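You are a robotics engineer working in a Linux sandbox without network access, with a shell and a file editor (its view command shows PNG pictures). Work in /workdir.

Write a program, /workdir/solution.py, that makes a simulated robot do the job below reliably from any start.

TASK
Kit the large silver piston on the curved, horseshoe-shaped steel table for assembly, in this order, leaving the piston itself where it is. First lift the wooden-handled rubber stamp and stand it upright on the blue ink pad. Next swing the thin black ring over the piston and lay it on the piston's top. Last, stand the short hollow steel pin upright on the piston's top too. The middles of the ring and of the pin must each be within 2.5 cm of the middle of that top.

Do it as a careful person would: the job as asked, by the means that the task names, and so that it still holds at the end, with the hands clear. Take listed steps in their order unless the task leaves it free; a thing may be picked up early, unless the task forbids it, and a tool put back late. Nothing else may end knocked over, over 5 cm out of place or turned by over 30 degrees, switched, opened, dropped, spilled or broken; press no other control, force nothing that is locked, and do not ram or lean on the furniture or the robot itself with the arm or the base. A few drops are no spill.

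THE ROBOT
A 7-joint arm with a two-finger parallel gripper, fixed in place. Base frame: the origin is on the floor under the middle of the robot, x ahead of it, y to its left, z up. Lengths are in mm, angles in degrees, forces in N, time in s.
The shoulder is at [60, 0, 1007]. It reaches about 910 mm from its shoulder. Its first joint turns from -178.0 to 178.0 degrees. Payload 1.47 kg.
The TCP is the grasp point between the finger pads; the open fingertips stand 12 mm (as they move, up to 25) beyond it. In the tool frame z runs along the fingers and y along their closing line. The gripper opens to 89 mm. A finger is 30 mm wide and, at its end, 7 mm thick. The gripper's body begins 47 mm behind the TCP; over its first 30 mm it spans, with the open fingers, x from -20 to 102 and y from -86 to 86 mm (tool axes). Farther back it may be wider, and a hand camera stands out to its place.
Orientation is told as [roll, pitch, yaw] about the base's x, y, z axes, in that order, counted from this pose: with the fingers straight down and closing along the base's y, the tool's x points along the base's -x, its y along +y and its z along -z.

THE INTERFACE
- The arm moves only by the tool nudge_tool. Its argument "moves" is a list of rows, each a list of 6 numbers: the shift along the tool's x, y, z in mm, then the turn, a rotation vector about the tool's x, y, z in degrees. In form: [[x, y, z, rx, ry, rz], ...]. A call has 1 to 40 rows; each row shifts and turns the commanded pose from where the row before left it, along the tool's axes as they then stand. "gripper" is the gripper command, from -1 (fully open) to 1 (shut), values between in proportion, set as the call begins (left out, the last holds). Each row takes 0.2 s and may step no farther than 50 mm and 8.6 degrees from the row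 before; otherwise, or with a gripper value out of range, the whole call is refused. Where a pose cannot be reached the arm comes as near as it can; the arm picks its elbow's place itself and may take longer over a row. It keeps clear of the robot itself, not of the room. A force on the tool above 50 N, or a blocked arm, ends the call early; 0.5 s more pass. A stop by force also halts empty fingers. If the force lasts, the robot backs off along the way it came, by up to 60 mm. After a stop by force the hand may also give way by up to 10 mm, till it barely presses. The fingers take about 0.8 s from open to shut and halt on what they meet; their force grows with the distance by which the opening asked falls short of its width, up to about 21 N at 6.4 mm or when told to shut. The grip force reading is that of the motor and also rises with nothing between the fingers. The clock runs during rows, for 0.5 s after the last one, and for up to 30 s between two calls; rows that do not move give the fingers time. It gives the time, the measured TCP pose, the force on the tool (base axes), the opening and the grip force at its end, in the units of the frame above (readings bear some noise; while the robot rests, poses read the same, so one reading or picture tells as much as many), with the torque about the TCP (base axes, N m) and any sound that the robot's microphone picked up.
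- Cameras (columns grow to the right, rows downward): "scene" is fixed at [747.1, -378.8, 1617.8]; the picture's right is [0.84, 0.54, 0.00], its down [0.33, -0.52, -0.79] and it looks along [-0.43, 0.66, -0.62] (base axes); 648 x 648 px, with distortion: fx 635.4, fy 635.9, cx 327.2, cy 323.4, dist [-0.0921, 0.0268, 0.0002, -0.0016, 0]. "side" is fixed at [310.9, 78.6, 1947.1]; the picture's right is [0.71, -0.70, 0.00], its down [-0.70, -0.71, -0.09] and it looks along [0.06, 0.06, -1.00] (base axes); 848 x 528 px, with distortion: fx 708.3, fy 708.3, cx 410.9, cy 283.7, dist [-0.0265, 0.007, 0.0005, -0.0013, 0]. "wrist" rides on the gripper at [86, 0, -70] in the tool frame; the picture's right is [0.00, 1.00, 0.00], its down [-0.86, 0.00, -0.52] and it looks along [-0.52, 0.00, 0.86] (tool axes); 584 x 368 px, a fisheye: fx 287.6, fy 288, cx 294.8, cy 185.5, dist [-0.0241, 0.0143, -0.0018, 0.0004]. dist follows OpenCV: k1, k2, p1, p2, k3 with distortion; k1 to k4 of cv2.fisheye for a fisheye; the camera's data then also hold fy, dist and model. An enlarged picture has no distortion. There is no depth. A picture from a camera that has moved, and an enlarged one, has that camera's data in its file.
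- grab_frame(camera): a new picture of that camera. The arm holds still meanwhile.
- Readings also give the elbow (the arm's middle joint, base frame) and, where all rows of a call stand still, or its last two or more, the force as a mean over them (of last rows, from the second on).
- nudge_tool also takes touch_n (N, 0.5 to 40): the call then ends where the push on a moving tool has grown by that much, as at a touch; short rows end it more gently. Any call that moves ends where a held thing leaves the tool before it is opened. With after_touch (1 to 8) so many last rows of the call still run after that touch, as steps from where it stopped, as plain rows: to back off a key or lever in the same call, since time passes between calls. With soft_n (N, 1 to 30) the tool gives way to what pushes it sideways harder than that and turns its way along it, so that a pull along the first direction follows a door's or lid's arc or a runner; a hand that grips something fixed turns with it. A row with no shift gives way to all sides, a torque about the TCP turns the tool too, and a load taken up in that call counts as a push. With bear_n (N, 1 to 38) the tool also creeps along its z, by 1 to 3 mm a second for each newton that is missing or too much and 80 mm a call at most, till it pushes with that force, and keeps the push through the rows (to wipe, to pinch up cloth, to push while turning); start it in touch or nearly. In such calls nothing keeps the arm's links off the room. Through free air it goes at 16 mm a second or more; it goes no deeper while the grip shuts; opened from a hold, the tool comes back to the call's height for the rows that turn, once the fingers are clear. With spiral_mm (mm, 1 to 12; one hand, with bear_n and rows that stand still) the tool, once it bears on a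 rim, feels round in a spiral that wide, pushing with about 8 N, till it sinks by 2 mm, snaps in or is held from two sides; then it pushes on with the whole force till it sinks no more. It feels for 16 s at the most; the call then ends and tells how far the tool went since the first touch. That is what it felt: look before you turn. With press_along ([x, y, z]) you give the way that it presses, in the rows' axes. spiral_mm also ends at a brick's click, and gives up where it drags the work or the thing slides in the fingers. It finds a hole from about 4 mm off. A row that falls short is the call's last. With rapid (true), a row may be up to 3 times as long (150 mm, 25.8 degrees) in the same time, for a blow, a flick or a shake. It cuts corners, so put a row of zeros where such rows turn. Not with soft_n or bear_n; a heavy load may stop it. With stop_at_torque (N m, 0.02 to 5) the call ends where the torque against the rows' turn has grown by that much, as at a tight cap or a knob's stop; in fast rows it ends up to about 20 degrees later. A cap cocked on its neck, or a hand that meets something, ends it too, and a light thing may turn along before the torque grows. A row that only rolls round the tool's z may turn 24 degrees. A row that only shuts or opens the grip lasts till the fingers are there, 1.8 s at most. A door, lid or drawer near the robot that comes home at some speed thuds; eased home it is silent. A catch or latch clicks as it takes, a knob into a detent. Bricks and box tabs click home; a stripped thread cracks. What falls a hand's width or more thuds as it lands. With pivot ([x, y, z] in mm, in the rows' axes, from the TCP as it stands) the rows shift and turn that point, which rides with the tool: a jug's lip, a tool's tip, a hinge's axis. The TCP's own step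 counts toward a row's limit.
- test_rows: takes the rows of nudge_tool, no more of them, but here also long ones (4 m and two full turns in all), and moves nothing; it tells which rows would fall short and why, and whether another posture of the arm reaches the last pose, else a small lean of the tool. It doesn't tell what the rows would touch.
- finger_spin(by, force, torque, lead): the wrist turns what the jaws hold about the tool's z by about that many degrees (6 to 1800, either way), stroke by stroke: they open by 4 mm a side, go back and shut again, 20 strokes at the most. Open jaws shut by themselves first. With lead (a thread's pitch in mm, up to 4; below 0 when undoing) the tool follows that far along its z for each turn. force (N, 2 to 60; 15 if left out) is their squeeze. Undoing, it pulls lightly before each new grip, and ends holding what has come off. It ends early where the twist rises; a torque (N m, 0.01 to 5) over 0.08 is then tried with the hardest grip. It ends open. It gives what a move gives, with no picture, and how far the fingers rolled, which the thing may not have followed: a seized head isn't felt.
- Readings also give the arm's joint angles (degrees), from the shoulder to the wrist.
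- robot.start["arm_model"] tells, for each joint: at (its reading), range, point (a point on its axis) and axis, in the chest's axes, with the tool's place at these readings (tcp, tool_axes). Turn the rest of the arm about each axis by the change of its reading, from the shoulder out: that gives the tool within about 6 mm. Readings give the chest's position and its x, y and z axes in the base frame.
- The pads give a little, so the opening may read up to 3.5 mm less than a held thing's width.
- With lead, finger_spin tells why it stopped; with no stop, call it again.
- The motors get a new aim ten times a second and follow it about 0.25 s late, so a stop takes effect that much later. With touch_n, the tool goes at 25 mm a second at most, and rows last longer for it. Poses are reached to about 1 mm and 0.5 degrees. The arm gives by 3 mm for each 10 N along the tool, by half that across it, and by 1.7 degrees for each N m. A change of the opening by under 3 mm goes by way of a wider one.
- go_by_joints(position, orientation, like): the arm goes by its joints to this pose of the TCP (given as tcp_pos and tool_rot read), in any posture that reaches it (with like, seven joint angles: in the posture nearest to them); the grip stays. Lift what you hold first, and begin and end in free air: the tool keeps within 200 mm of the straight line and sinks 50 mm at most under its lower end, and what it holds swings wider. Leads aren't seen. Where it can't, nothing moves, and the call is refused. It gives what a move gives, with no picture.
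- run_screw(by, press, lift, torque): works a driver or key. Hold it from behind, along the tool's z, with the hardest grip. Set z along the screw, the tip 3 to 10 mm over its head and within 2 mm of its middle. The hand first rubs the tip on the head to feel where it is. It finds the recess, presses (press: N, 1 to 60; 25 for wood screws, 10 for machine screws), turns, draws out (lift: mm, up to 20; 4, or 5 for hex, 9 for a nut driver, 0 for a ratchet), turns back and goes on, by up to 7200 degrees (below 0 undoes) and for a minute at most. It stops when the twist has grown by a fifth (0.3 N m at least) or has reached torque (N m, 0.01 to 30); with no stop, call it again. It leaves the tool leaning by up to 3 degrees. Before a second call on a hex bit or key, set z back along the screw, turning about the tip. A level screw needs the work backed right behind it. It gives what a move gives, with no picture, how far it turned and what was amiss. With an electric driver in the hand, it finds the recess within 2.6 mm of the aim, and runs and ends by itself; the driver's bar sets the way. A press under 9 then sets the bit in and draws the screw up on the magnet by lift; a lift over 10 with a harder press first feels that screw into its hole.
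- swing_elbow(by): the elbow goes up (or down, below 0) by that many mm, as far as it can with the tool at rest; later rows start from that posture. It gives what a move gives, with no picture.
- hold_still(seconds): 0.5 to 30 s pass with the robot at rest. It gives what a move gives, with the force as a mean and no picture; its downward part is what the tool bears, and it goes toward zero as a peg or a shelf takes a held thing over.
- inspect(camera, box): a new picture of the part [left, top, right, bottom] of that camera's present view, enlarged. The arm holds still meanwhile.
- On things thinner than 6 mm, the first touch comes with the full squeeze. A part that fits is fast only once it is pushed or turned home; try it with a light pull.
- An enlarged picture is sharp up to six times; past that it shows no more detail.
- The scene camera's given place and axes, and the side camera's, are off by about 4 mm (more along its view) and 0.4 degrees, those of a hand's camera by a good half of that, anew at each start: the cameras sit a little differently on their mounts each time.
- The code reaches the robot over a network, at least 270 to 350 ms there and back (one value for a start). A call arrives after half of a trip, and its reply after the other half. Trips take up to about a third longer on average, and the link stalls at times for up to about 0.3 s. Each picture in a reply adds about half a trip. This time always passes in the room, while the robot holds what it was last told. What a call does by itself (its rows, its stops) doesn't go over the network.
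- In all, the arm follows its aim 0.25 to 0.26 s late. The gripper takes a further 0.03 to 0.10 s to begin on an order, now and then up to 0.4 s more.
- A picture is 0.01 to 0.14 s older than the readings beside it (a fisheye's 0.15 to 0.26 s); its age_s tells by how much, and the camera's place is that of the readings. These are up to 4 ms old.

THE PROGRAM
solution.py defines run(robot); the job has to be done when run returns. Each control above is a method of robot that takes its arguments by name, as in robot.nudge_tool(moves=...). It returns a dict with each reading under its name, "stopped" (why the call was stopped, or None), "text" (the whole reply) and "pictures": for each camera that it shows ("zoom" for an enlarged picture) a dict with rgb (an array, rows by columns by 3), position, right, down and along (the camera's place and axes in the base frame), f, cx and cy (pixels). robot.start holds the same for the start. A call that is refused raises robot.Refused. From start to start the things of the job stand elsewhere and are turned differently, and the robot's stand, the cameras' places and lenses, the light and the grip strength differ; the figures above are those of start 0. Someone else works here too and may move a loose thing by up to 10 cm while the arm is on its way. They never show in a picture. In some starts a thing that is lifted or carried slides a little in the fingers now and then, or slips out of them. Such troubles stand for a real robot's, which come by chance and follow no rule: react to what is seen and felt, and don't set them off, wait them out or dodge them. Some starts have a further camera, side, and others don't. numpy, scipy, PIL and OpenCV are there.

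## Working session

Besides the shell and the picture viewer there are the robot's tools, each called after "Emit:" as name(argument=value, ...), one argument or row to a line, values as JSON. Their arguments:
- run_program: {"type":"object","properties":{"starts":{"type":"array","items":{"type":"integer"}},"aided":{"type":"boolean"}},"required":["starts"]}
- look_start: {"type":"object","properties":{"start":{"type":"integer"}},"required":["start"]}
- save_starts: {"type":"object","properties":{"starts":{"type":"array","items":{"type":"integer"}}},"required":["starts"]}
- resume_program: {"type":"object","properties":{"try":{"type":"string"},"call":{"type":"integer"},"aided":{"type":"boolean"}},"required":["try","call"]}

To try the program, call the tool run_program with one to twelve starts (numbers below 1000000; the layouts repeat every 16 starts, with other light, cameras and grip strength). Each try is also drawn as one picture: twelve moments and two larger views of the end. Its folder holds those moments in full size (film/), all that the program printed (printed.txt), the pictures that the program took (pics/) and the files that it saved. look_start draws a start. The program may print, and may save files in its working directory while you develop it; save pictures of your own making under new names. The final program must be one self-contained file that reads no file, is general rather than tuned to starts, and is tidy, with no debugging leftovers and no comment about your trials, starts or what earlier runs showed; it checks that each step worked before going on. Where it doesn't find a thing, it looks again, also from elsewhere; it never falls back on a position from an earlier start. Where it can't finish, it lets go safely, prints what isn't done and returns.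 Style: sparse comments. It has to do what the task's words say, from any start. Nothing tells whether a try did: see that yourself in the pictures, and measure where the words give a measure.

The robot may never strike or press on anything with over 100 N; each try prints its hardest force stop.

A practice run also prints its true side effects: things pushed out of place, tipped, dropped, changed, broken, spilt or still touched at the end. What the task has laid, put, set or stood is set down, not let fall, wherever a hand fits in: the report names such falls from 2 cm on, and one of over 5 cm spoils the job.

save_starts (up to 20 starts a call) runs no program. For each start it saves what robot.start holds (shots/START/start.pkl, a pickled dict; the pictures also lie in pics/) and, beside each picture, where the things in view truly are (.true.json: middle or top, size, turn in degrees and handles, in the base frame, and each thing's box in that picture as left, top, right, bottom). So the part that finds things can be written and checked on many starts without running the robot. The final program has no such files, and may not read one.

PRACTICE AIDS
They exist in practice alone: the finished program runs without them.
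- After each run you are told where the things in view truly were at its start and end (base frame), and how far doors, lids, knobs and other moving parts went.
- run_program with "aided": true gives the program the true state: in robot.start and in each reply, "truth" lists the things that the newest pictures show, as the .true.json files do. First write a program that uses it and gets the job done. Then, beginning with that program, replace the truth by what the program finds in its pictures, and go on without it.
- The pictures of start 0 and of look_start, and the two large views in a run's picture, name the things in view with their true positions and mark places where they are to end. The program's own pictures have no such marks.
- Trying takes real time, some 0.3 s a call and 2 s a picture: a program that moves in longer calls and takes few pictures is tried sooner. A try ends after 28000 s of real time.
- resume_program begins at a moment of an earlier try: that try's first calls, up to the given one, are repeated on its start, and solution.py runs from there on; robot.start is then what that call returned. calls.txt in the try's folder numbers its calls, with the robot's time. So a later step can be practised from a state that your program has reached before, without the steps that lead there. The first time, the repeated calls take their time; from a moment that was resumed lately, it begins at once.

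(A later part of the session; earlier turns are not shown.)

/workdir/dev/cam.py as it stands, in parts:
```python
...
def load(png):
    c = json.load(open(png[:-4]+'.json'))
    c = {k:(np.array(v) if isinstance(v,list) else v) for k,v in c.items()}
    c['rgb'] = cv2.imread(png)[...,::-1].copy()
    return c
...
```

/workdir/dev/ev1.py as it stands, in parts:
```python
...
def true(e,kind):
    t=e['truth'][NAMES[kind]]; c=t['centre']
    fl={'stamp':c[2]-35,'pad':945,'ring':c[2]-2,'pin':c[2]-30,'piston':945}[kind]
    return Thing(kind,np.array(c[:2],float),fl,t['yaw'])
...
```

View /workdir/view/m.png

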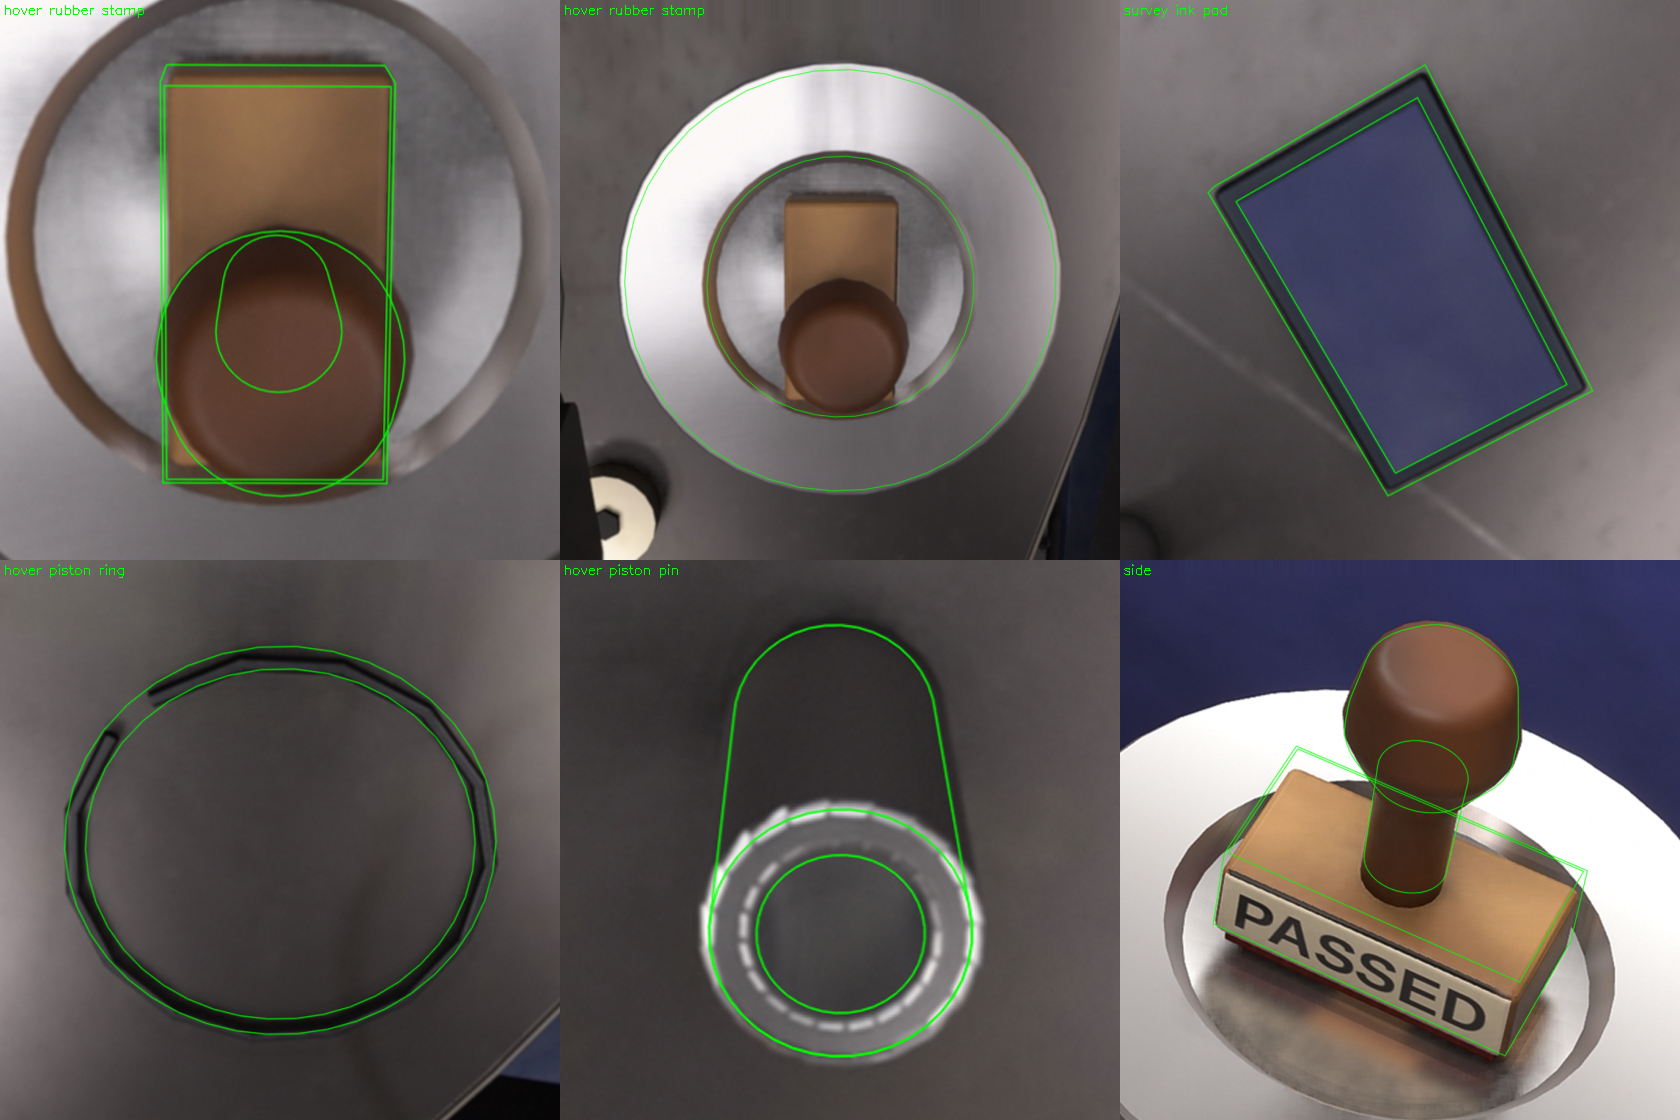

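```bash
cd /workdir; ls; ls dev; cat dev/vision.py
```

```text
dev
pics
runs
shots
solution.py
start0
view
aided1.py
aided2.py
base.py
cam.py
data.py
ev1.py
mont.py
motion0.py
vision.py
from dataclasses import dataclass, replace

import cv2
import numpy as np
from scipy.spatial.transform import Rotation


# ---------------------------------------------------------------- shapes

def turn(axis, degrees):
    return Rotation.from_euler(axis, degrees, degrees=True).as_matrix()


def lathe(*profile):
    a = np.linspace(0, 2 * np.pi, 40, endpoint=False)
    return np.vstack([np.c_[r * np.cos(a), r * np.sin(a), np.full(len(a), z)] for r, z in profile])


def block(length, width, *heights):
    return np.array([(x * length / 2, y * width / 2, z) for x in (-1, 1) for y in (-1, 1) for z in heights])


WOOD, BLUE = 1, -1
# Convex parts with their tint, from the foot up.
PARTS = {
    'piston': [(lathe((60.2, 125)), 0), (lathe((37.3, 125)), 0)],
    'pad': [(block(90, 60, 1, 12), 0), (block(80, 50, 13), BLUE)],
    'ring': [(lathe((36.5, 2)), 0), (lathe((33, 2)), 0)],
    'pin': [(lathe((10, 0), (10, 60)), 0), (lathe((10, 60)), 0), (lathe((6.4, 60)), 0)],
    'bolt': [(lathe((20, 0), (20, 16)), 0), (lathe((20, 16)), 0), (lathe((6, 16)), 0)],
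    'stamp': [(block(54, 30, 4, 22), WOOD), (block(53, 29, 22), WOOD), (lathe((7, 22), (7.5, 44)), WOOD),
              (lathe((9, 44), (14, 52), (14, 56), (12.5, 66), (9, 70)), WOOD)],
}
# The point on each thing's axis whose place is estimated, above its foot.
MARK = {'piston': 125, 'pad': 13, 'ring': 2, 'pin': 60, 'bolt': 16, 'stamp': 56}
# Ways to rest: the turn from upright, the mark's place on the axis, its height and the period of the yaw.
RESTS = {
    'piston': {'up': (np.eye(3), 125, 125, 0)},
    'pad': {'up': (np.eye(3), 13, 13, 180)},
    'ring': {'up': (np.eye(3), 2, 2, 0)},
    'bolt': {'up': (np.eye(3), 16, 16, 0)},
    'pin': {'up': (np.eye(3), 60, 60, 0), 'side': (turn('y', 90), 30, 11, 180)},
    'stamp': {'up': (np.eye(3), 56, 56, 180), 'side': (turn('zy', [90, 91]), 56, 14.5, 360),
              'end': (turn('y', 104), 56, 14.5, 360)},
}


@dataclass
class Thing:
    kind: str
    xy: np.ndarray
    floor: float
    yaw: float = 0.0
    rest: str = 'up'
    score: float = 0.0

    @property
    def mark(self):
        return np.array([*self.xy, self.floor + RESTS[self.kind][self.rest][2]])

    @property
    def axes(self):
        return turn('z', self.yaw) @ RESTS[self.kind][self.rest][0]

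    def at(self, points):
        return (np.asarray(points) - [0, 0, RESTS[self.kind][self.rest][1]]) @ self.axes.T + self.mark

    def parts(self):
        parts = PARTS[self.kind]
        if self.rest != 'up':
            parts = [(points, tint) for points, tint in parts if np.ptp(points[:, 2]) > 0]
        return [(self.at(points), tint) for points, tint in parts]


# ---------------------------------------------------------------- vision

class View:
    def __init__(self, picture):
        self.cam = picture
        self.eye = np.asarray(picture['position'], float)
        self.axes = np.array([picture['right'], picture['down'], picture['along']], float)
        self.log = np.log(np.asarray(picture['rgb'], np.float32) + 10)
        grey = self.log.mean(2)
        self.valid = np.ones(grey.shape, np.uint8)
        warmth = self.log[..., 0] - self.log[..., 2]
        self.cast = float(np.median(warmth[grey > np.log(30)]))

    def project(self, points):
        cam = self.cam
        x, y, z = np.moveaxis((np.asarray(points) - self.eye) @ self.axes.T, -1, 0)
        k = cam.get('dist', np.zeros(5))
        r = np.hypot(x, y) + 1e-9
        angle = np.arctan2(r, z)
        if cam.get('model') == 'fisheye':
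            scale = angle * (1 + k[0] * angle ** 2 + k[1] * angle ** 4 + k[2] * angle ** 6 + k[3] * angle ** 8) / r
            a, b = x * scale, y * scale
        else:
            depth = np.maximum(z, r / 2)
            x, y = x / depth, y / depth
            r2 = x * x + y * y
            scale = 1 + k[0] * r2 + k[1] * r2 ** 2 + k[4] * r2 ** 3
            a = x * scale + 2 * k[2] * x * y + k[3] * (r2 + 2 * x * x)
            b = y * scale + 2 * k[3] * x * y + k[2] * (r2 + 2 * y * y)
        return np.stack([cam['cx'] + cam['f'] * a, cam['cy'] + cam.get('fy', cam['f']) * b], -1)

    def hide(self, solids):
        for points in solids:
            outline = cv2.convexHull(np.clip(self.project(points), -5000, 5000).astype(np.int32))
            cv2.fillConvexPoly(self.valid, outline, 0)

    def plan(self, centre, half, step):
        """Edge directions, tint and visibility on the level square round centre."""
        n = int(round(half / step))
        grid = np.arange(-n, n + 1) * step
        x, y = np.meshgrid(grid + centre[0], grid + centre[1])
        uv = self.project(np.dstack([x, y, np.full_like(x, centre[2])])).astype(np.float32)
        pixel = np.linalg.norm(self.eye - centre) / self.cam['f']
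        image = cv2.GaussianBlur(self.log, (0, 0), 0.4 * step / pixel) if step > 1.3 * pixel else self.log
        image = cv2.remap(image, uv, None, cv2.INTER_CUBIC, borderMode=cv2.BORDER_REPLICATE)
        seen = cv2.erode(cv2.remap(self.valid, uv, None, cv2.INTER_NEAREST), np.ones((5, 5), np.uint8)) > 0
        warmth = image[..., 0] - image[..., 2] - self.cast
        tint = np.sign(warmth) * np.clip((np.abs(warmth) - 0.15) / 0.25, 0, 1)
        return np.dstack([edge_field(image, seen), tint]).astype(np.float32) * seen[..., None], seen


def edge_field(image, seen=None):
    """Gradient direction at twice its angle, so of either sign; of length 1 on clear edges."""
    image = cv2.GaussianBlur(image, (0, 0), 0.8)
    gx = np.atleast_3d(cv2.Sobel(image, cv2.CV_32F, 1, 0, scale=1 / 8))
    gy = np.atleast_3d(cv2.Sobel(image, cv2.CV_32F, 0, 1, scale=1 / 8))
    xx, yy, xy = (gx * gx).mean(2), (gy * gy).mean(2), (gx * gy).mean(2)
    noise = 0.25 ** 2 if seen is None or not seen.any() else max(0.012 ** 2, 4 * np.percentile((xx + yy)[seen], 35))
    return np.dstack([xx - yy, 2 * xy]) / (xx + yy + noise)[..., None]


def sketch(thing, eye, step):
    """The template of a thing on the plan through its mark; with no eye, of its top from straight above."""
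    mark, shapes = thing.mark, []
    for points, tint in thing.parts():
        if eye is not None:
            points = eye + (points - eye) * (eye[2] - mark[2]) / np.maximum(eye[2] - points[:, 2:], 5)
        elif points[:, 2].max() < mark[2] - 5:
            continue
        shapes.append(((points[:, :2] - mark[:2]) / step, tint))
    n = int(max(np.abs(points).max() for points, _ in shapes) + 4 + 6 / step)
    fine = 3
    image = np.zeros((fine * (2 * n + 1),) * 2, np.float32)
    colour = np.zeros_like(image)
    for level, (points, tint) in enumerate(shapes):
        outline = cv2.convexHull(np.round(((points + n) * fine + 1) * 16).astype(np.int32))
        cv2.fillConvexPoly(image, outline, level + 1, shift=4)
        cv2.fillConvexPoly(colour, outline, tint, shift=4)
    image, colour = (cv2.resize(a, (2 * n + 1,) * 2, interpolation=cv2.INTER_AREA) for a in (image, colour))
    edges = edge_field(image)
    edges /= np.linalg.norm(edges, axis=2).sum()
    if colour.any():
        inside = (colour != 0).astype(np.uint8)
        halo = cv2.dilate(inside, np.ones((2 * int(6 / step) + 1,) * 2, np.uint8)) - inside
        colour = colour / inside.sum() - np.sign(colour.sum()) * halo / halo.sum()
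        edges, colour = edges * 0.6, colour * 0.4
    return np.dstack([edges, colour]).astype(np.float32)


def respond(plan, template):
    return sum(cv2.filter2D(plan[..., c], -1, template[..., c], borderType=cv2.BORDER_CONSTANT)
               for c in range(3) if template[..., c].any())


def fit(view, thing, reach=8, step=0.6, twist=(0,)):
    """The best match of the thing's outline in one view, within reach of where it is thought to be."""
    period = RESTS[thing.kind][thing.rest][3]
    turned = [replace(thing, yaw=thing.yaw + d) for d in (twist if period else (0,))]
    templates = [sketch(t, view.eye, step) for t in turned]
    m, n = int(reach / step), max(len(t) for t in templates) // 2
    plan, _ = view.plan(thing.mark, (m + n) * step, step)
    best = replace(thing, score=-1)
    for t, template in zip(turned, templates):
        cut = n - len(template) // 2
        scores = cv2.matchTemplate(plan[cut:len(plan) - cut, cut:len(plan) - cut], template, cv2.TM_CCORR)
        row, col = np.unravel_index(scores.argmax(), scores.shape)
        if scores[row, col] > best.score:
            best = replace(t, xy=thing.xy + (np.array([col, row]) - m) * step, score=float(scores[row, col]))
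    return best
```

```bash
cd /workdir; cat dev/base.py; cat dev/aided2.py; cat dev/ev1.py; cat dev/data.py; cat dev/cam.py; cat dev/mont.py
```

```text
import json
import numpy as np
from scipy.spatial.transform import Rotation as Rot

DOWN = np.diag([-1.0, 1.0, -1.0])
OPEN = 88.9
LOG = []

def wrap(a): return (a + 180) % 360 - 180
def axes(h, lean=0): return Rot.from_euler('yz', [lean, h + 180], degrees=True).as_matrix() @ DOWN
def tip(w): return np.sqrt(55**2 - (35.5 - (OPEN - w) / 2)**2) - 30.0
def azim(p): return np.degrees(np.arctan2(p[1], p[0] - 60))

def project(c, P):
    d = np.asarray(P, float) - c['position']
    x, y, z = d @ c['right'], d @ c['down'], d @ c['along']
    r = np.hypot(x, y) + 1e-9; th = np.arctan2(r, z); k = c['dist']
    s = th * (1 + k[0]*th**2 + k[1]*th**4 + k[2]*th**6 + k[3]*th**8) / r
    return np.stack([c['cx'] + c['f'] * x * s, c['cy'] + c['fy'] * y * s], -1)


SKIP = ('t','tcp_pos','tool_rot','force','torque','grip_width','finger_force','joint angles','elbow','chest position','chest axes',"joints allow a turn about the tool's z of")
class Arm:
    def __init__(s, robot):
        s.robot = robot; s.T = {}; s.n = 0
        s.note(robot.start, 'start')
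        s.sync(); s.h = s.heading()
    def heading(s): return np.degrees(np.arctan2(s.R[1, 0], s.R[0, 0]))
    def sync(s):
        s.cp, s.cR = s.p.copy(), s.R.copy()
        s.lean = np.degrees(np.arcsin(s.R[2, 0]))
    def note(s, r, tag=''):
        if 'tcp_pos' in r:
            s.r = r
            s.p = np.array(r['tcp_pos']); s.R = Rot.from_euler('xyz', r['tool_rot'], degrees=True).as_matrix() @ DOWN
            s.w = r['grip_width']
            extra = [l[:110] for l in r['text'].split('\n') if l.split(':')[0] not in SKIP]
            print(s.n, tag, r['t'], r['tcp_pos'], r['tool_rot'], 'Fz', r['force'][2], 'w', r['grip_width'], r['finger_force'], 'j7', r['joint angles'][6], extra)
        for t in r.get('truth', []):
            o = s.T.get(t['name'])
            if o and 'tilt' in t and (np.abs(np.subtract(o['centre'], t['centre'])).max() > 1.1 or o['tilt'] != t['tilt']):
                print('      ', t['name'], t['centre'], t['yaw'], t['tilt'], 'rel', np.round(np.subtract(t['centre'], s.p), 1))
            s.T[t['name']] = t
        for k, c in r.get('pictures', {}).items():
            LOG.append(dict(tag=tag, cam=k, position=list(map(float, c['position'])), f=c['f'], cx=c['cx'], cy=c['cy'], truth=dict(s.T), tcp=list(s.p), R=s.R.tolist(), w=s.w))
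        s.n += 1
        return r
    def rows(s, p, h, lean, step):
        n = max(1, int(np.ceil(np.linalg.norm(p - s.cp) / step)), int(np.ceil(np.hypot(h - s.h, lean - s.lean) / 7)))
        rows = []; R = s.cR; q = s.cp
        for i in range(1, n + 1):
            R2 = axes(s.h + (h - s.h) * i / n, s.lean + (lean - s.lean) * i / n); q2 = s.cp + (p - s.cp) * i / n
            rows.append([*map(float, R.T @ (q2 - q)), *map(float, Rot.from_matrix(R.T @ R2).as_rotvec(degrees=True))])
            R, q = R2, q2
        return rows
    def go(s, p, h=None, lean=None, step=30, tag='go', **kw):
        p = np.asarray(p, float)
        h = s.h if h is None else h; lean = s.lean if lean is None else lean
        rows = s.rows(p, h, lean, step)
        for i in range(0, len(rows), 40):
            r = s.note(s.robot.nudge_tool(moves=rows[i:i + 40], **kw), tag)
            if r['stopped'] or 'out of reach' in r['text']: break
        if r['stopped'] and 'on the row' in r['stopped'] and h == s.h and lean == s.lean:
            d = (p - s.cp) / np.linalg.norm(p - s.cp)
            s.cp = s.cp + d * ((s.p - s.cp) @ d)
        elif r['stopped'] or 'out of reach' in r['text']:
            s.sync(); s.h += wrap(s.heading() - s.h)
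        else:
            s.cp, s.cR, s.h, s.lean = p, axes(h, lean), h, lean
        return r
    def grip(s, w, **kw):
        r = s.note(s.robot.nudge_tool(moves=[[0] * 6] * 4, gripper=float(1 - 2 * w / OPEN), **kw), 'grip')
        if r['stopped'] or kw: s.sync()
        return r
    def j7(s, p, h):
        return s.r['joint angles'][6] + wrap(azim(p) - azim(s.p)) - (h - s.h)
    def outward(s, p):
        return s.h + s.j7(p, s.h)
    def look(s, tag, P=None, half=70):
        c = s.note(s.robot.grab_frame(camera='wrist'), tag)['pictures']['wrist']
        if P is not None:
            u, v = project(c, P)
            h = min(180, half * 288 / np.linalg.norm(P - c['position']))
            v = np.clip(v, h, 367 - h); u = np.clip(u, h, 583 - h)
            s.note(s.robot.inspect(camera='wrist', box=[int(u - h), int(v - h), int(u + h), int(v + h)]), tag)

def cen(a, n): return np.array(a.T[n]['centre'])
import json
import numpy as np
from scipy.spatial.transform import Rotation as Rot

DOWN = np.diag([-1.0, 1.0, -1.0])
OPEN = 88.9
LOG = []

def wrap(a): return (a + 180) % 360 - 180
def axes(h, lean=0): return Rot.from_euler('yz', [lean, h + 180], degrees=True).as_matrix() @ DOWN
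def tip(w): return np.sqrt(55**2 - (35.5 - (OPEN - w) / 2)**2) - 30.0
def azim(p): return np.degrees(np.arctan2(p[1], p[0] - 60))

def project(c, P):
    d = np.asarray(P, float) - c['position']
    x, y, z = d @ c['right'], d @ c['down'], d @ c['along']
    r = np.hypot(x, y) + 1e-9; th = np.arctan2(r, z); k = c['dist']
    s = th * (1 + k[0]*th**2 + k[1]*th**4 + k[2]*th**6 + k[3]*th**8) / r
    return np.stack([c['cx'] + c['f'] * x * s, c['cy'] + c['fy'] * y * s], -1)


SKIP = ('t','tcp_pos','tool_rot','force','torque','grip_width','finger_force','joint angles','elbow','chest position','chest axes',"joints allow a turn about the tool's z of")
class Arm:
    def __init__(s, robot):
        s.robot = robot; s.T = {}; s.n = 0
        s.note(robot.start, 'start')
        s.sync(); s.h = s.heading()
    def heading(s): return np.degrees(np.arctan2(s.R[1, 0], s.R[0, 0]))
    def sync(s):
        s.cp, s.cR = s.p.copy(), s.R.copy()
        s.lean = np.degrees(np.arcsin(s.R[2, 0]))
    def note(s, r, tag=''):
        if 'tcp_pos' in r:
            s.r = r
            s.p = np.array(r['tcp_pos']); s.R = Rot.from_euler('xyz', r['tool_rot'], degrees=True).as_matrix() @ DOWN
            s.w = r['grip_width']
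            extra = [l[:110] for l in r['text'].split('\n') if l.split(':')[0] not in SKIP]
            print(s.n, tag, r['t'], r['tcp_pos'], r['tool_rot'], 'Fz', r['force'][2], 'w', r['grip_width'], r['finger_force'], 'j7', r['joint angles'][6], extra)
        for t in r.get('truth', []):
            o = s.T.get(t['name'])
            if o and 'tilt' in t and (np.abs(np.subtract(o['centre'], t['centre'])).max() > 1.1 or o['tilt'] != t['tilt']):
                print('      ', t['name'], t['centre'], t['yaw'], t['tilt'], 'rel', np.round(np.subtract(t['centre'], s.p), 1))
            s.T[t['name']] = t
        for k, c in r.get('pictures', {}).items():
            LOG.append(dict(tag=tag, cam=k, position=list(map(float, c['position'])), f=c['f'], cx=c['cx'], cy=c['cy'], truth=dict(s.T), tcp=list(s.p), R=s.R.tolist(), w=s.w))
        s.n += 1
        return r
    def rows(s, p, h, lean, step):
        n = max(1, int(np.ceil(np.linalg.norm(p - s.cp) / step)), int(np.ceil(np.hypot(h - s.h, lean - s.lean) / 7)))
        rows = []; R = s.cR; q = s.cp
        for i in range(1, n + 1):
            R2 = axes(s.h + (h - s.h) * i / n, s.lean + (lean - s.lean) * i / n); q2 = s.cp + (p - s.cp) * i / n
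            rows.append([*map(float, R.T @ (q2 - q)), *map(float, Rot.from_matrix(R.T @ R2).as_rotvec(degrees=True))])
            R, q = R2, q2
        return rows
    def go(s, p, h=None, lean=None, step=30, tag='go', **kw):
        p = np.asarray(p, float)
        h = s.h if h is None else h; lean = s.lean if lean is None else lean
        rows = s.rows(p, h, lean, step)
        for i in range(0, len(rows), 40):
            r = s.note(s.robot.nudge_tool(moves=rows[i:i + 40], **kw), tag)
            if r['stopped'] or 'out of reach' in r['text']: break
        if r['stopped'] and 'on the row' in r['stopped'] and h == s.h and lean == s.lean:
            d = (p - s.cp) / np.linalg.norm(p - s.cp)
            s.cp = s.cp + d * ((s.p - s.cp) @ d)
        elif r['stopped'] or 'out of reach' in r['text']:
            s.sync(); s.h += wrap(s.heading() - s.h)
        else:
            s.cp, s.cR, s.h, s.lean = p, axes(h, lean), h, lean
        return r
    def grip(s, w, **kw):
        r = s.note(s.robot.nudge_tool(moves=[[0] * 6] * 4, gripper=float(1 - 2 * w / OPEN), **kw), 'grip')
        if r['stopped'] or kw: s.sync()
        return r
    def j7(s, p, h):
        return s.r['joint angles'][6] + wrap(azim(p) - azim(s.p)) - (h - s.h)
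    def outward(s, p):
        return s.h + s.j7(p, s.h)
    def look(s, tag, P=None, half=70):
        c = s.note(s.robot.grab_frame(camera='wrist'), tag)['pictures']['wrist']
        if P is not None:
            u, v = project(c, P)
            h = min(180, half * 288 / np.linalg.norm(P - c['position']))
            v = np.clip(v, h, 367 - h); u = np.clip(u, h, 583 - h)
            s.note(s.robot.inspect(camera='wrist', box=[int(u - h), int(v - h), int(u + h), int(v + h)]), tag)

def cen(a, n): return np.array(a.T[n]['centre'])

SIZE = {'rubber stamp': 31, 'ink pad': 54, 'piston ring': 38, 'large piston': 63, 'piston pin': 11, 'button': 21}

def stretch(p, lean):
    r = np.hypot(p[0] - 60, p[1]); t = np.radians(lean)
    return np.hypot(r - 247 * np.sin(t) - 76 * np.cos(t), p[2] - 1007 + 247 * np.cos(t) - 76 * np.sin(t)) / 648.8

def lean_for(p):
    return next((l for l in range(0, 40) if stretch(p, l) < 0.98), 40)

def clearance(a, p, R, w, skip):
    best = 60
    boxes = [(-15, 15, w / 2 + 8, -tip(w)), (-15, 15, w / 2 + 19, 14 - tip(w)), (-18, 18, w / 2 + 42, 42 - tip(w)), (-22, 110, 86, 47), (-65, 110, 86, 77)]
    for n, rad in SIZE.items():
        if n in skip: continue
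        t = a.T[n]; d = R.T @ (np.array([*t['centre'][:2], t['foot_top_z'][1]]) - p)
        for x0, x1, y1, h in boxes:
            dx = np.hypot(max(x0 - d[0], d[0] - x1, 0), max(abs(d[1]) - y1, 0)) - rad
            best = min(best, max(dx, h + d[2]))
    return best

def choose(a, p, lean, w, skip):
    o = a.outward(p)
    return max(o + np.arange(-140, 141, 5.0), key=lambda h: min(clearance(a, p, axes(h, lean), w, skip), 25) * 10 - abs(h - o) * 0.5)

def travel(a, p, h, lean, z, rigid=False):
    up = [*a.cp[:2], max(z, a.cp[2])]
    if up[2] > a.cp[2] + 1: a.go(up, lean=lean if rigid else max(a.lean, lean_for(up)), tag='up')
    ov = [*p[:2], max(z, p[2])]
    if a.held and a.w < 10: return
    a.go(ov, h, lean if rigid else max(lean, lean_for(ov)), tag='over')
    if a.held and a.w < 10: return
    a.go(p, h, lean, tag='hover')

def pick(a, n):
    w0, dz = {'rubber stamp': (66, 19), 'piston ring': (86, 11), 'piston pin': (66, 22)}[n]
    a.held = False
    a.grip(w0)
    lean = 0 if n == 'piston ring' else lean_for([*cen(a, 'large piston')[:2], 1190])
    for k in range(4):
        c = cen(a, n); g = c + [0, 0, dz]
        h = choose(a, g, lean, w0, [n] + ['large piston'] * (n == 'rubber stamp'))
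        top = a.T[n]['foot_top_z'][1]
        p = [*c[:2], top + 90]
        travel(a, p, h, max(lean, lean_for(p)), 1190 if n == 'rubber stamp' else 1130)
        a.look('hover ' + n, c)
        if np.linalg.norm(cen(a, n) - c) > 3: continue
        a.go([*c[:2], top + 35], h, lean)
        a.look('near ' + n)
        if np.linalg.norm(cen(a, n) - c) > 3: continue
        if n == 'piston ring':
            a.go(g - [0, 0, 6], step=4, touch_n=2.5, tag='touch')
        else:
            a.go(g, step=5, touch_n=4)
        a.look('at ' + n)
        if np.linalg.norm(cen(a, n) - c) > 3: continue
        a.grip(0)
        a.held = True
        a.go(a.cp + [0, 0, 20], step=5, tag='lift')
        a.look('held ' + n)
        return a.w > 10

def place(a, n, on):
    off = a.p[2] - a.T[n]['foot_top_z'][0]
    ring = n == 'piston ring'
    for k in range(3):
        c = cen(a, on); top = a.T[on]['foot_top_z'][1]
        g = np.array([*c[:2], top + off]); lean = 0 if ring else a.lean
        h = choose(a, g, lean, a.w + 20, [n, on])
        p = g + [0, 0, 30 if on == 'large piston' else 70]
        travel(a, p, h, lean_for(p) if ring else lean, 1100 + off, not ring)
        a.look('carry ' + n)
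        if a.w < 10: return False
        if np.linalg.norm(cen(a, on) - c) > 3: continue
        a.go(g + [0, 0, 14], h, lean)
        a.look('low ' + n)
        if a.w < 10: return False
        if np.linalg.norm(cen(a, on) - c) > 3: continue
        a.go(g - [0, 0, 8], step=2, touch_n=2.5, tag='touch')
        a.grip(min(OPEN, a.w + 30))
        a.held = False
        p = a.cp + [0, 0, 60]
        a.go(p, lean=max(lean, lean_for(p)), step=15)
        a.grip(OPEN)
        p = a.cp + [0, 0, 50]
        a.go(p, lean=max(lean, lean_for(p)))
        a.look('placed ' + n, np.array([*c[:2], top + 20]), 90)
        return True

def run(robot):
    a = Arm(robot); a.held = False
    P = cen(a, 'large piston'); t = np.radians(a.T['large piston']['yaw'] - 25)
    b = P[:2] + np.array([[np.cos(t), -np.sin(t)], [np.sin(t), np.cos(t)]]) @ [-127, 95]
    a.T['button'] = dict(centre=[*b, 953], foot_top_z=[945, 961])
    for n in ('ink pad', 'piston pin', 'piston ring', 'large piston'):
        c = cen(a, n); d = np.array([c[0] - 60, c[1]]); d /= np.linalg.norm(d)
        p = [*(c[:2] - 30 * d * (n == 'large piston')), 1230 if n == 'large piston' else 1190]
        a.go(p, a.outward(c), max(lean_for(p), 10))
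        a.look('survey ' + n, c, 110)
    for n, on in (('rubber stamp', 'ink pad'), ('piston ring', 'large piston'), ('piston pin', 'large piston')):
        for k in range(3):
            if a.T[n]['tilt'] > 20 or a.T[n]['centre'][2] < 900:
                print('FALLEN', n); break
            if pick(a, n) and place(a, n, on): break
            print('LOST', n)
            a.held = False
            a.grip(OPEN)
            a.note(robot.grab_frame(camera='scene'), 'lost ' + n)
            c = cen(a, n)
            if c[2] > 900:
                p = [*c[:2], 1190]
                travel(a, p, a.outward(c), lean_for(p), 1190)
                a.look('lost ' + n, c, 110)
    json.dump(LOG, open('log.json', 'w'))
import sys; sys.path.insert(0,'dev')
from vision import *; from data import *; from mont import mont
NAMES={'stamp':'rubber stamp','pad':'ink pad','ring':'piston ring','pin':'piston pin','piston':'large piston'}
def true(e,kind):
    t=e['truth'][NAMES[kind]]; c=t['centre']
    fl={'stamp':c[2]-35,'pad':945,'ring':c[2]-2,'pin':c[2]-30,'piston':945}[kind]
    return Thing(kind,np.array(c[:2],float),fl,t['yaw'])
def overlay(v,t,half=70,crop=True):
    im=np.ascontiguousarray(v.cam['rgb'][...,::-1]); s=2
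    im=cv2.resize(im,None,fx=s,fy=s,interpolation=cv2.INTER_CUBIC)
    for p,_ in t.parts():
        h=cv2.convexHull(((v.project(p)+.5)*s*16-8).astype(np.int32)); cv2.polylines(im,[h],True,(0,255,0),1,cv2.LINE_AA,4)
    if not crop: return im
    uv=np.vstack([v.project(p) for p,_ in t.parts()])*s; c=(uv.min(0)+uv.max(0))/2; r=np.ptp(uv,axis=0).max()*.65
    return cv2.getRectSubPix(im,(int(2*r),int(2*r)),tuple(map(float,c)))
import json, glob, os, numpy as np
from cam import load
def entries(run):
    if not os.path.exists(run+'/log.json'): return []
    log=json.load(open(run+'/log.json'))
    pics=[(f[:-5]+'.png',json.load(open(f))) for f in sorted(glob.glob(run+'/pics/*.json'))]
    out=[]; used=set()
    for e in log:
        for f,c in pics:
            if f not in used and f.endswith(e['cam']+'.png') and np.allclose(c['position'],e['position'],atol=0.06) and abs(c['f']-e['f'])<0.06 and abs(c['cx']-e['cx'])<.06:
                used.add(f); e['file']=f; e['run']=run; out.append(e); break
    return out
def allentries(pat='runs/*'):
    return [e for r in sorted(glob.glob(pat)) for e in entries(r)]
import numpy as np, cv2, json, pickle, glob
def project(c, P):
    d = np.asarray(P, float) - c['position']
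    x, y, z = d @ c['right'], d @ c['down'], d @ c['along']
    if c.get('model') == 'fisheye':
        r = np.hypot(x, y) + 1e-9; th = np.arctan2(r, z); k = c['dist']
        s = th * (1 + k[0]*th**2 + k[1]*th**4 + k[2]*th**6 + k[3]*th**8) / r
        a, b = x*s, y*s
    else:
        a, b = x/z, y/z
        if 'dist' in c:
            k1,k2,p1,p2,k3 = c['dist']; r2=a*a+b*b; s=1+k1*r2+k2*r2**2+k3*r2**3
            a, b = a*s+2*p1*a*b+p2*(r2+2*a*a), b*s+p1*(r2+2*b*b)+2*p2*a*b
    return np.stack([c['cx'] + c['f'] * a, c['cy'] + c.get('fy', c['f']) * b], -1)
def load(png):
    c = json.load(open(png[:-4]+'.json'))
    c = {k:(np.array(v) if isinstance(v,list) else v) for k,v in c.items()}
    c['rgb'] = cv2.imread(png)[...,::-1].copy()
    return c
def warp(c, o, ex, ey, nx, ny):
    X, Y = np.meshgrid(np.arange(nx), np.arange(ny))
    P = np.asarray(o) + X[...,None]*np.asarray(ex) + Y[...,None]*np.asarray(ey)
    uv = project(c, P).astype(np.float32)
    return cv2.remap(c['rgb'], uv[...,0], uv[...,1], cv2.INTER_CUBIC)
import sys,cv2,numpy as np
def mont(files,out,cols=3,w=500,h=None,labels=None):
    ims=[]
    for i,f in enumerate(files):
        im=cv2.imread(f) if isinstance(f,str) else f
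        if im.ndim==2: im=cv2.cvtColor(im,cv2.COLOR_GRAY2BGR)
        hh=h or w
        s=min(w/im.shape[1],hh/im.shape[0])
        im=cv2.resize(im,None,fx=s,fy=s,interpolation=cv2.INTER_AREA if s<1 else cv2.INTER_CUBIC)
        c=np.zeros((hh,w,3),np.uint8); c[:min(hh,im.shape[0]),:min(w,im.shape[1])]=im[:hh,:w]
        lab=labels[i] if labels else ('/'.join(f.split('/')[-3::2])[:-4] if isinstance(f,str) else '')
        cv2.putText(c,str(lab),(3,14),0,0.45,(0,255,0),1); ims.append(c)
    while len(ims)%cols: ims.append(np.zeros_like(ims[0]))
    cv2.imwrite(out,np.vstack([np.hstack(ims[i:i+cols]) for i in range(0,len(ims),cols)]))
if __name__=='__main__':
    a=sys.argv
    wh=[int(x) for x in a[3].split('x')]
    mont(a[4:],a[1],int(a[2]),*wh)
```

View /workdir/start0/pics/000_scene.png

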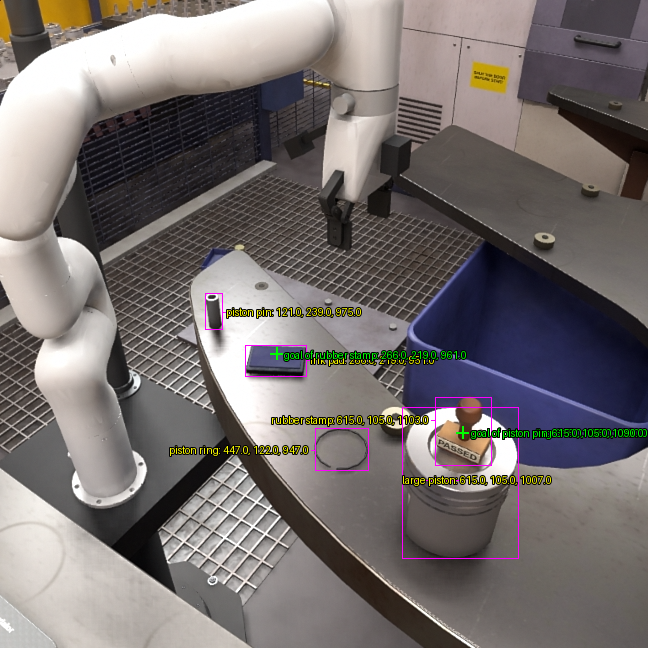

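```bash
cd /workdir; ls shots/0 shots/0/pics; cat shots/0/pics/*scene*.true.json | head -c 2500; echo; python3 -c "
import pickle
d=pickle.load(open('shots/0/start.pkl','rb'))
print(d.keys()); print(d['arm_model']); print({k:(v.keys()) for k,v in d['pictures'].items()})
"; ls runs | tr '\n' ' '
```

```text
shots/0:
pics
start.pkl

shots/0/pics:
000_scene.json
000_scene.png
000_scene.true.json
000_side.json
000_side.png
000_side.true.json
000_wrist.json
000_wrist.png
000_wrist.true.json
{"time_s": 0.0, "things": [{"name": "rubber stamp", "centre": [615.0, 105.0, 1103.0], "size": [54.0, 30.0, 70.0], "yaw": 0.0, "tilt": 0, "foot_top_z": [1068.0, 1138.0], "box": [435, 397, 491, 465]}, {"name": "ink pad", "centre": [266.0, 219.0, 951.0], "size": [90.0, 60.0, 13.0], "yaw": 29.0, "tilt": 0, "foot_top_z": [945.0, 958.0], "box": [245, 345, 306, 376]}, {"name": "piston ring", "centre": [447.0, 122.0, 947.0], "size": [77.0, 77.0, 6.0], "yaw": -75.0, "tilt": 0, "foot_top_z": [944.0, 950.0], "box": [315, 428, 368, 470]}, {"name": "large piston", "centre": [615.0, 105.0, 1007.0], "size": [125.0, 125.0, 125.0], "yaw": 25.0, "tilt": 0, "foot_top_z": [945.0, 1070.0], "box": [402, 407, 518, 558]}, {"name": "piston pin", "centre": [121.0, 239.0, 975.0], "size": [22.0, 22.0, 60.0], "yaw": -107.0, "tilt": 0, "foot_top_z": [945.0, 1005.0], "box": [205, 293, 222, 329]}]}
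dict_keys(['stopped', 'text', 't', 'tcp_pos', 'tool_rot', 'force', 'torque', 'grip_width', 'finger_force', 'joint angles', 'elbow', 'chest position', 'chest axes', 'pictures', 'arm_model'])
{'at': [36.76, -4.7, -0.59, 78.96, -0.05, 105.73, -143.84], 'range': [[-175.0, 175.0], [-116.0, 118.0], [-175.0, 175.0], [-3.0, 181.0], [-175.0, 175.0], [-95.0, 178.0], [-175.0, 175.0]], 'point': [[60.0, 0.0, 0.0], [60.0, 0.0, 0.0], [40.8, -14.4, 292.0], [83.0, 16.5, 296.3], [332.2, 198.6, 463.8], [332.2, 198.6, 463.8], [393.6, 243.4, 366.8]], 'axis': [[0.0, 0.0, 1.0], [-0.5984, 0.8012, 0.0], [-0.0657, -0.049, 0.9966], [-0.5902, 0.8073, 0.0008], [0.7771, 0.5679, 0.2712], [-0.59, 0.8074, -0.0001], [0.0001, 0.0, -1.0]], 'slides': [False, False, False, False, False, False, False], 'tcp': [393.6, 243.4, 217.0], 'tool_axes': [[-1.0, 0.0, -0.0001], [0.0, 1.0, 0.0], [0.0001, 0.0, -1.0]]}
{'scene': dict_keys(['position', 'right', 'down', 'along', 'f', 'cx', 'cy', 'fy', 'dist', 'model', 'age_s', 'rgb']), 'wrist': dict_keys(['position', 'right', 'down', 'along', 'f', 'cx', 'cy', 'fy', 'dist', 'model', 'age_s', 'rgb']), 'side': dict_keys(['position', 'right', 'down', 'along', 'f', 'cx', 'cy', 'fy', 'dist', 'model', 'age_s', 'rgb'])}
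002_start0 003_start0 004_start0 005_start1 005_start10 005_start11 005_start14 005_start2 005_start3 005_start4 005_start5 005_start6 005_start7 005_start8 005_start9 006_start1 007_start10 008_start9 009_start9 010_start3 
```

```bash
cd /workdir; python3 - <<'E'
import json,glob,pickle,numpy as np
for s in range(16):
    d=pickle.load(open(f'shots/{s}/start.pkl','rb'))
    T={}
    for f in glob.glob(f'shots/{s}/pics/*.true.json'):
        for t in json.load(open(f))['things']: T[t['name']]=t
    print(s,[ (k[0:4],tuple(int(x) for x in T[k]['centre'][:2]),int(T[k]['yaw'])) for k in ('large piston','ink pad','piston ring','piston pin')],int(T['rubber stamp']['yaw']),list(d['pictures']), np.round(d['pictures']['scene']['position']), d['tcp_pos'], d['tool_rot'][2], d['chest position'])
E
python3 dev/mont.py view/scenes.png 4 400x400 $(for s in 0 1 2 3 4 5 6 7 8 9 10 11 12 13 14 15; do echo shots/$s/pics/000_scene.png; done)
```

```text
0 [('larg', (615, 105), 25), ('ink ', (266, 219), 29), ('pist', (447, 122), -75), ('pist', (121, 239), -107)] 0 ['scene', 'wrist', 'side'] [ 747. -379. 1618.] [393.4, 243.5, 1223.9] 0.0 [0.1, -0.1, 1007.1]
1 [('larg', (615, 105), 25), ('ink ', (94, 329), 62), ('pist', (393, 108), 43), ('pist', (207, 218), -175)] 0 ['scene', 'wrist', 'side'] [ 601.  819. 1608.] [358.6, -113.9, 1223.9] 0.0 [-0.1, -0.0, 1006.9]
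2 [('larg', (665, 105), 25), ('ink ', (330, 249), 126), ('pist', (460, 142), -141), ('pist', (175, 310), -85)] 0 ['scene', 'wrist', 'side'] [ 959. -220. 1595.] [376.5, 108.4, 1259.6] 0.0 [0.0, -0.1, 1007.0]
3 [('larg', (665, 105), 25), ('ink ', (229, 262), -46), ('pist', (442, 178), 130), ('pist', (376, 290), 31)] 0 ['scene', 'wrist', 'side'] [ 712.  828. 2079.] [231.5, 221.5, 1269.4] 0.0 [0.1, 0.3, 1007.0]
4 [('larg', (665, 105), 25), ('ink ', (178, 308), -136), ('pist', (506, 84), 48), ('pist', (357, 242), 6)] 0 ['scene', 'wrist', 'side'] [ 895.  370. 1791.] [415.2, 205.7, 1223.7] 0.0 [0.1, -0.2, 1007.1]
5 [('larg', (665, 105), 25), ('ink ', (176, 357), 158), ('pist', (416, 172), -76), ('pist', (153, 254), 40)] 0 ['scene', 'wrist', 'side'] [1006.  124. 1700.] [316.1, 51.1, 1272.8] 0.0 [-0.0, 0.3, 1007.2]
6 [('larg', (615, 105), 25), ('ink ', (155, 302), 51), ('pist', (383, 142), -10), ('pist', (240, 339), -109)] 0 ['scene', 'wrist', 'side'] [ 506. -354. 1780.] [205.0, 309.1, 1223.9] 0.0 [-0.0, -0.1, 1007.1]
7 [('larg', (615, 105), 25), ('ink ', (100, 351), -6), ('pist', (426, 178), -114), ('pist', (320, 294), -109)] 0 ['scene', 'wrist', 'side'] [ 696.  553. 1834.] [185.9, 261.1, 1315.1] 0.0 [-0.1, 0.0, 1006.9]
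8 [('larg', (665, 105), 25), ('ink ', (243, 305), 127), ('pist', (399, 232), 132), ('pist', (509, 54), -11)] 0 ['scene', 'wrist', 'side'] [  58.  633. 1782.] [319.8, 20.1, 1318.5] 0.0 [0.1, -0.1, 1006.9]
9 [('larg', (665, 105), 25), ('ink ', (275, 174), -177), ('pist', (467, 154), 166), ('pist', (473, 56), 179)] 0 ['scene', 'wrist', 'side'] [ 886.  241. 1816.] [346.7, -182.2, 1270.2] 0.0 [0.0, -0.2, 1007.1]
10 [('larg', (665, 105), 25), ('ink ', (187, 332), 99), ('pist', (471, 111), 49), ('pist', (190, 201), 135)] 0 ['scene', 'wrist', 'side'] [ 977.   10. 1706.] [310.0, 219.0, 1281.6] 0.0 [-0.1, -0.0, 1007.0]
11 [('larg', (615, 105), 25), ('ink ', (421, 152), -46), ('pist', (274, 170), 89), ('pist', (188, 176), 152)] 0 ['scene', 'wrist', 'side'] [-191.  829. 1862.] [389.7, 38.4, 1252.4] 0.0 [0.1, -0.1, 1007.1]
12 [('larg', (665, 105), 25), ('ink ', (260, 240), -160), ('pist', (473, 142), 24), ('pist', (295, 142), 119)] 0 ['scene', 'wrist', 'side'] [ 954. -115. 1687.] [319.7, 21.5, 1289.8] 0.0 [0.1, 0.0, 1007.0]
13 [('larg', (665, 105), 25), ('ink ', (167, 271), 110), ('pist', (289, 235), 16), ('pist', (406, 129), -110)] 0 ['scene', 'wrist', 'side'] [ 349.  993. 2016.] [313.3, -66.6, 1273.4] 0.0 [-0.1, -0.0, 1007.1]
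14 [('larg', (105, -615), -65), ('ink ', (248, -229), -22), ('pist', (124, -361), -38), ('pist', (263, -122), 80)] -90 ['scene', 'wrist', 'side'] [ 621. -195. 1800.] [0.8, -320.5, 1275.9] 0.0 [0.2, -0.2, 1006.8]
15 [('larg', (615, 105), 25), ('ink ', (234, 221), -67), ('pist', (421, 177), 78), ('pist', (144, 287), 122)] 0 ['scene', 'wrist', 'side'] [ 526.  811. 1596.] [268.1, 285.5, 1224.1] -0.1 [-0.0, -0.2, 1007.1]
```

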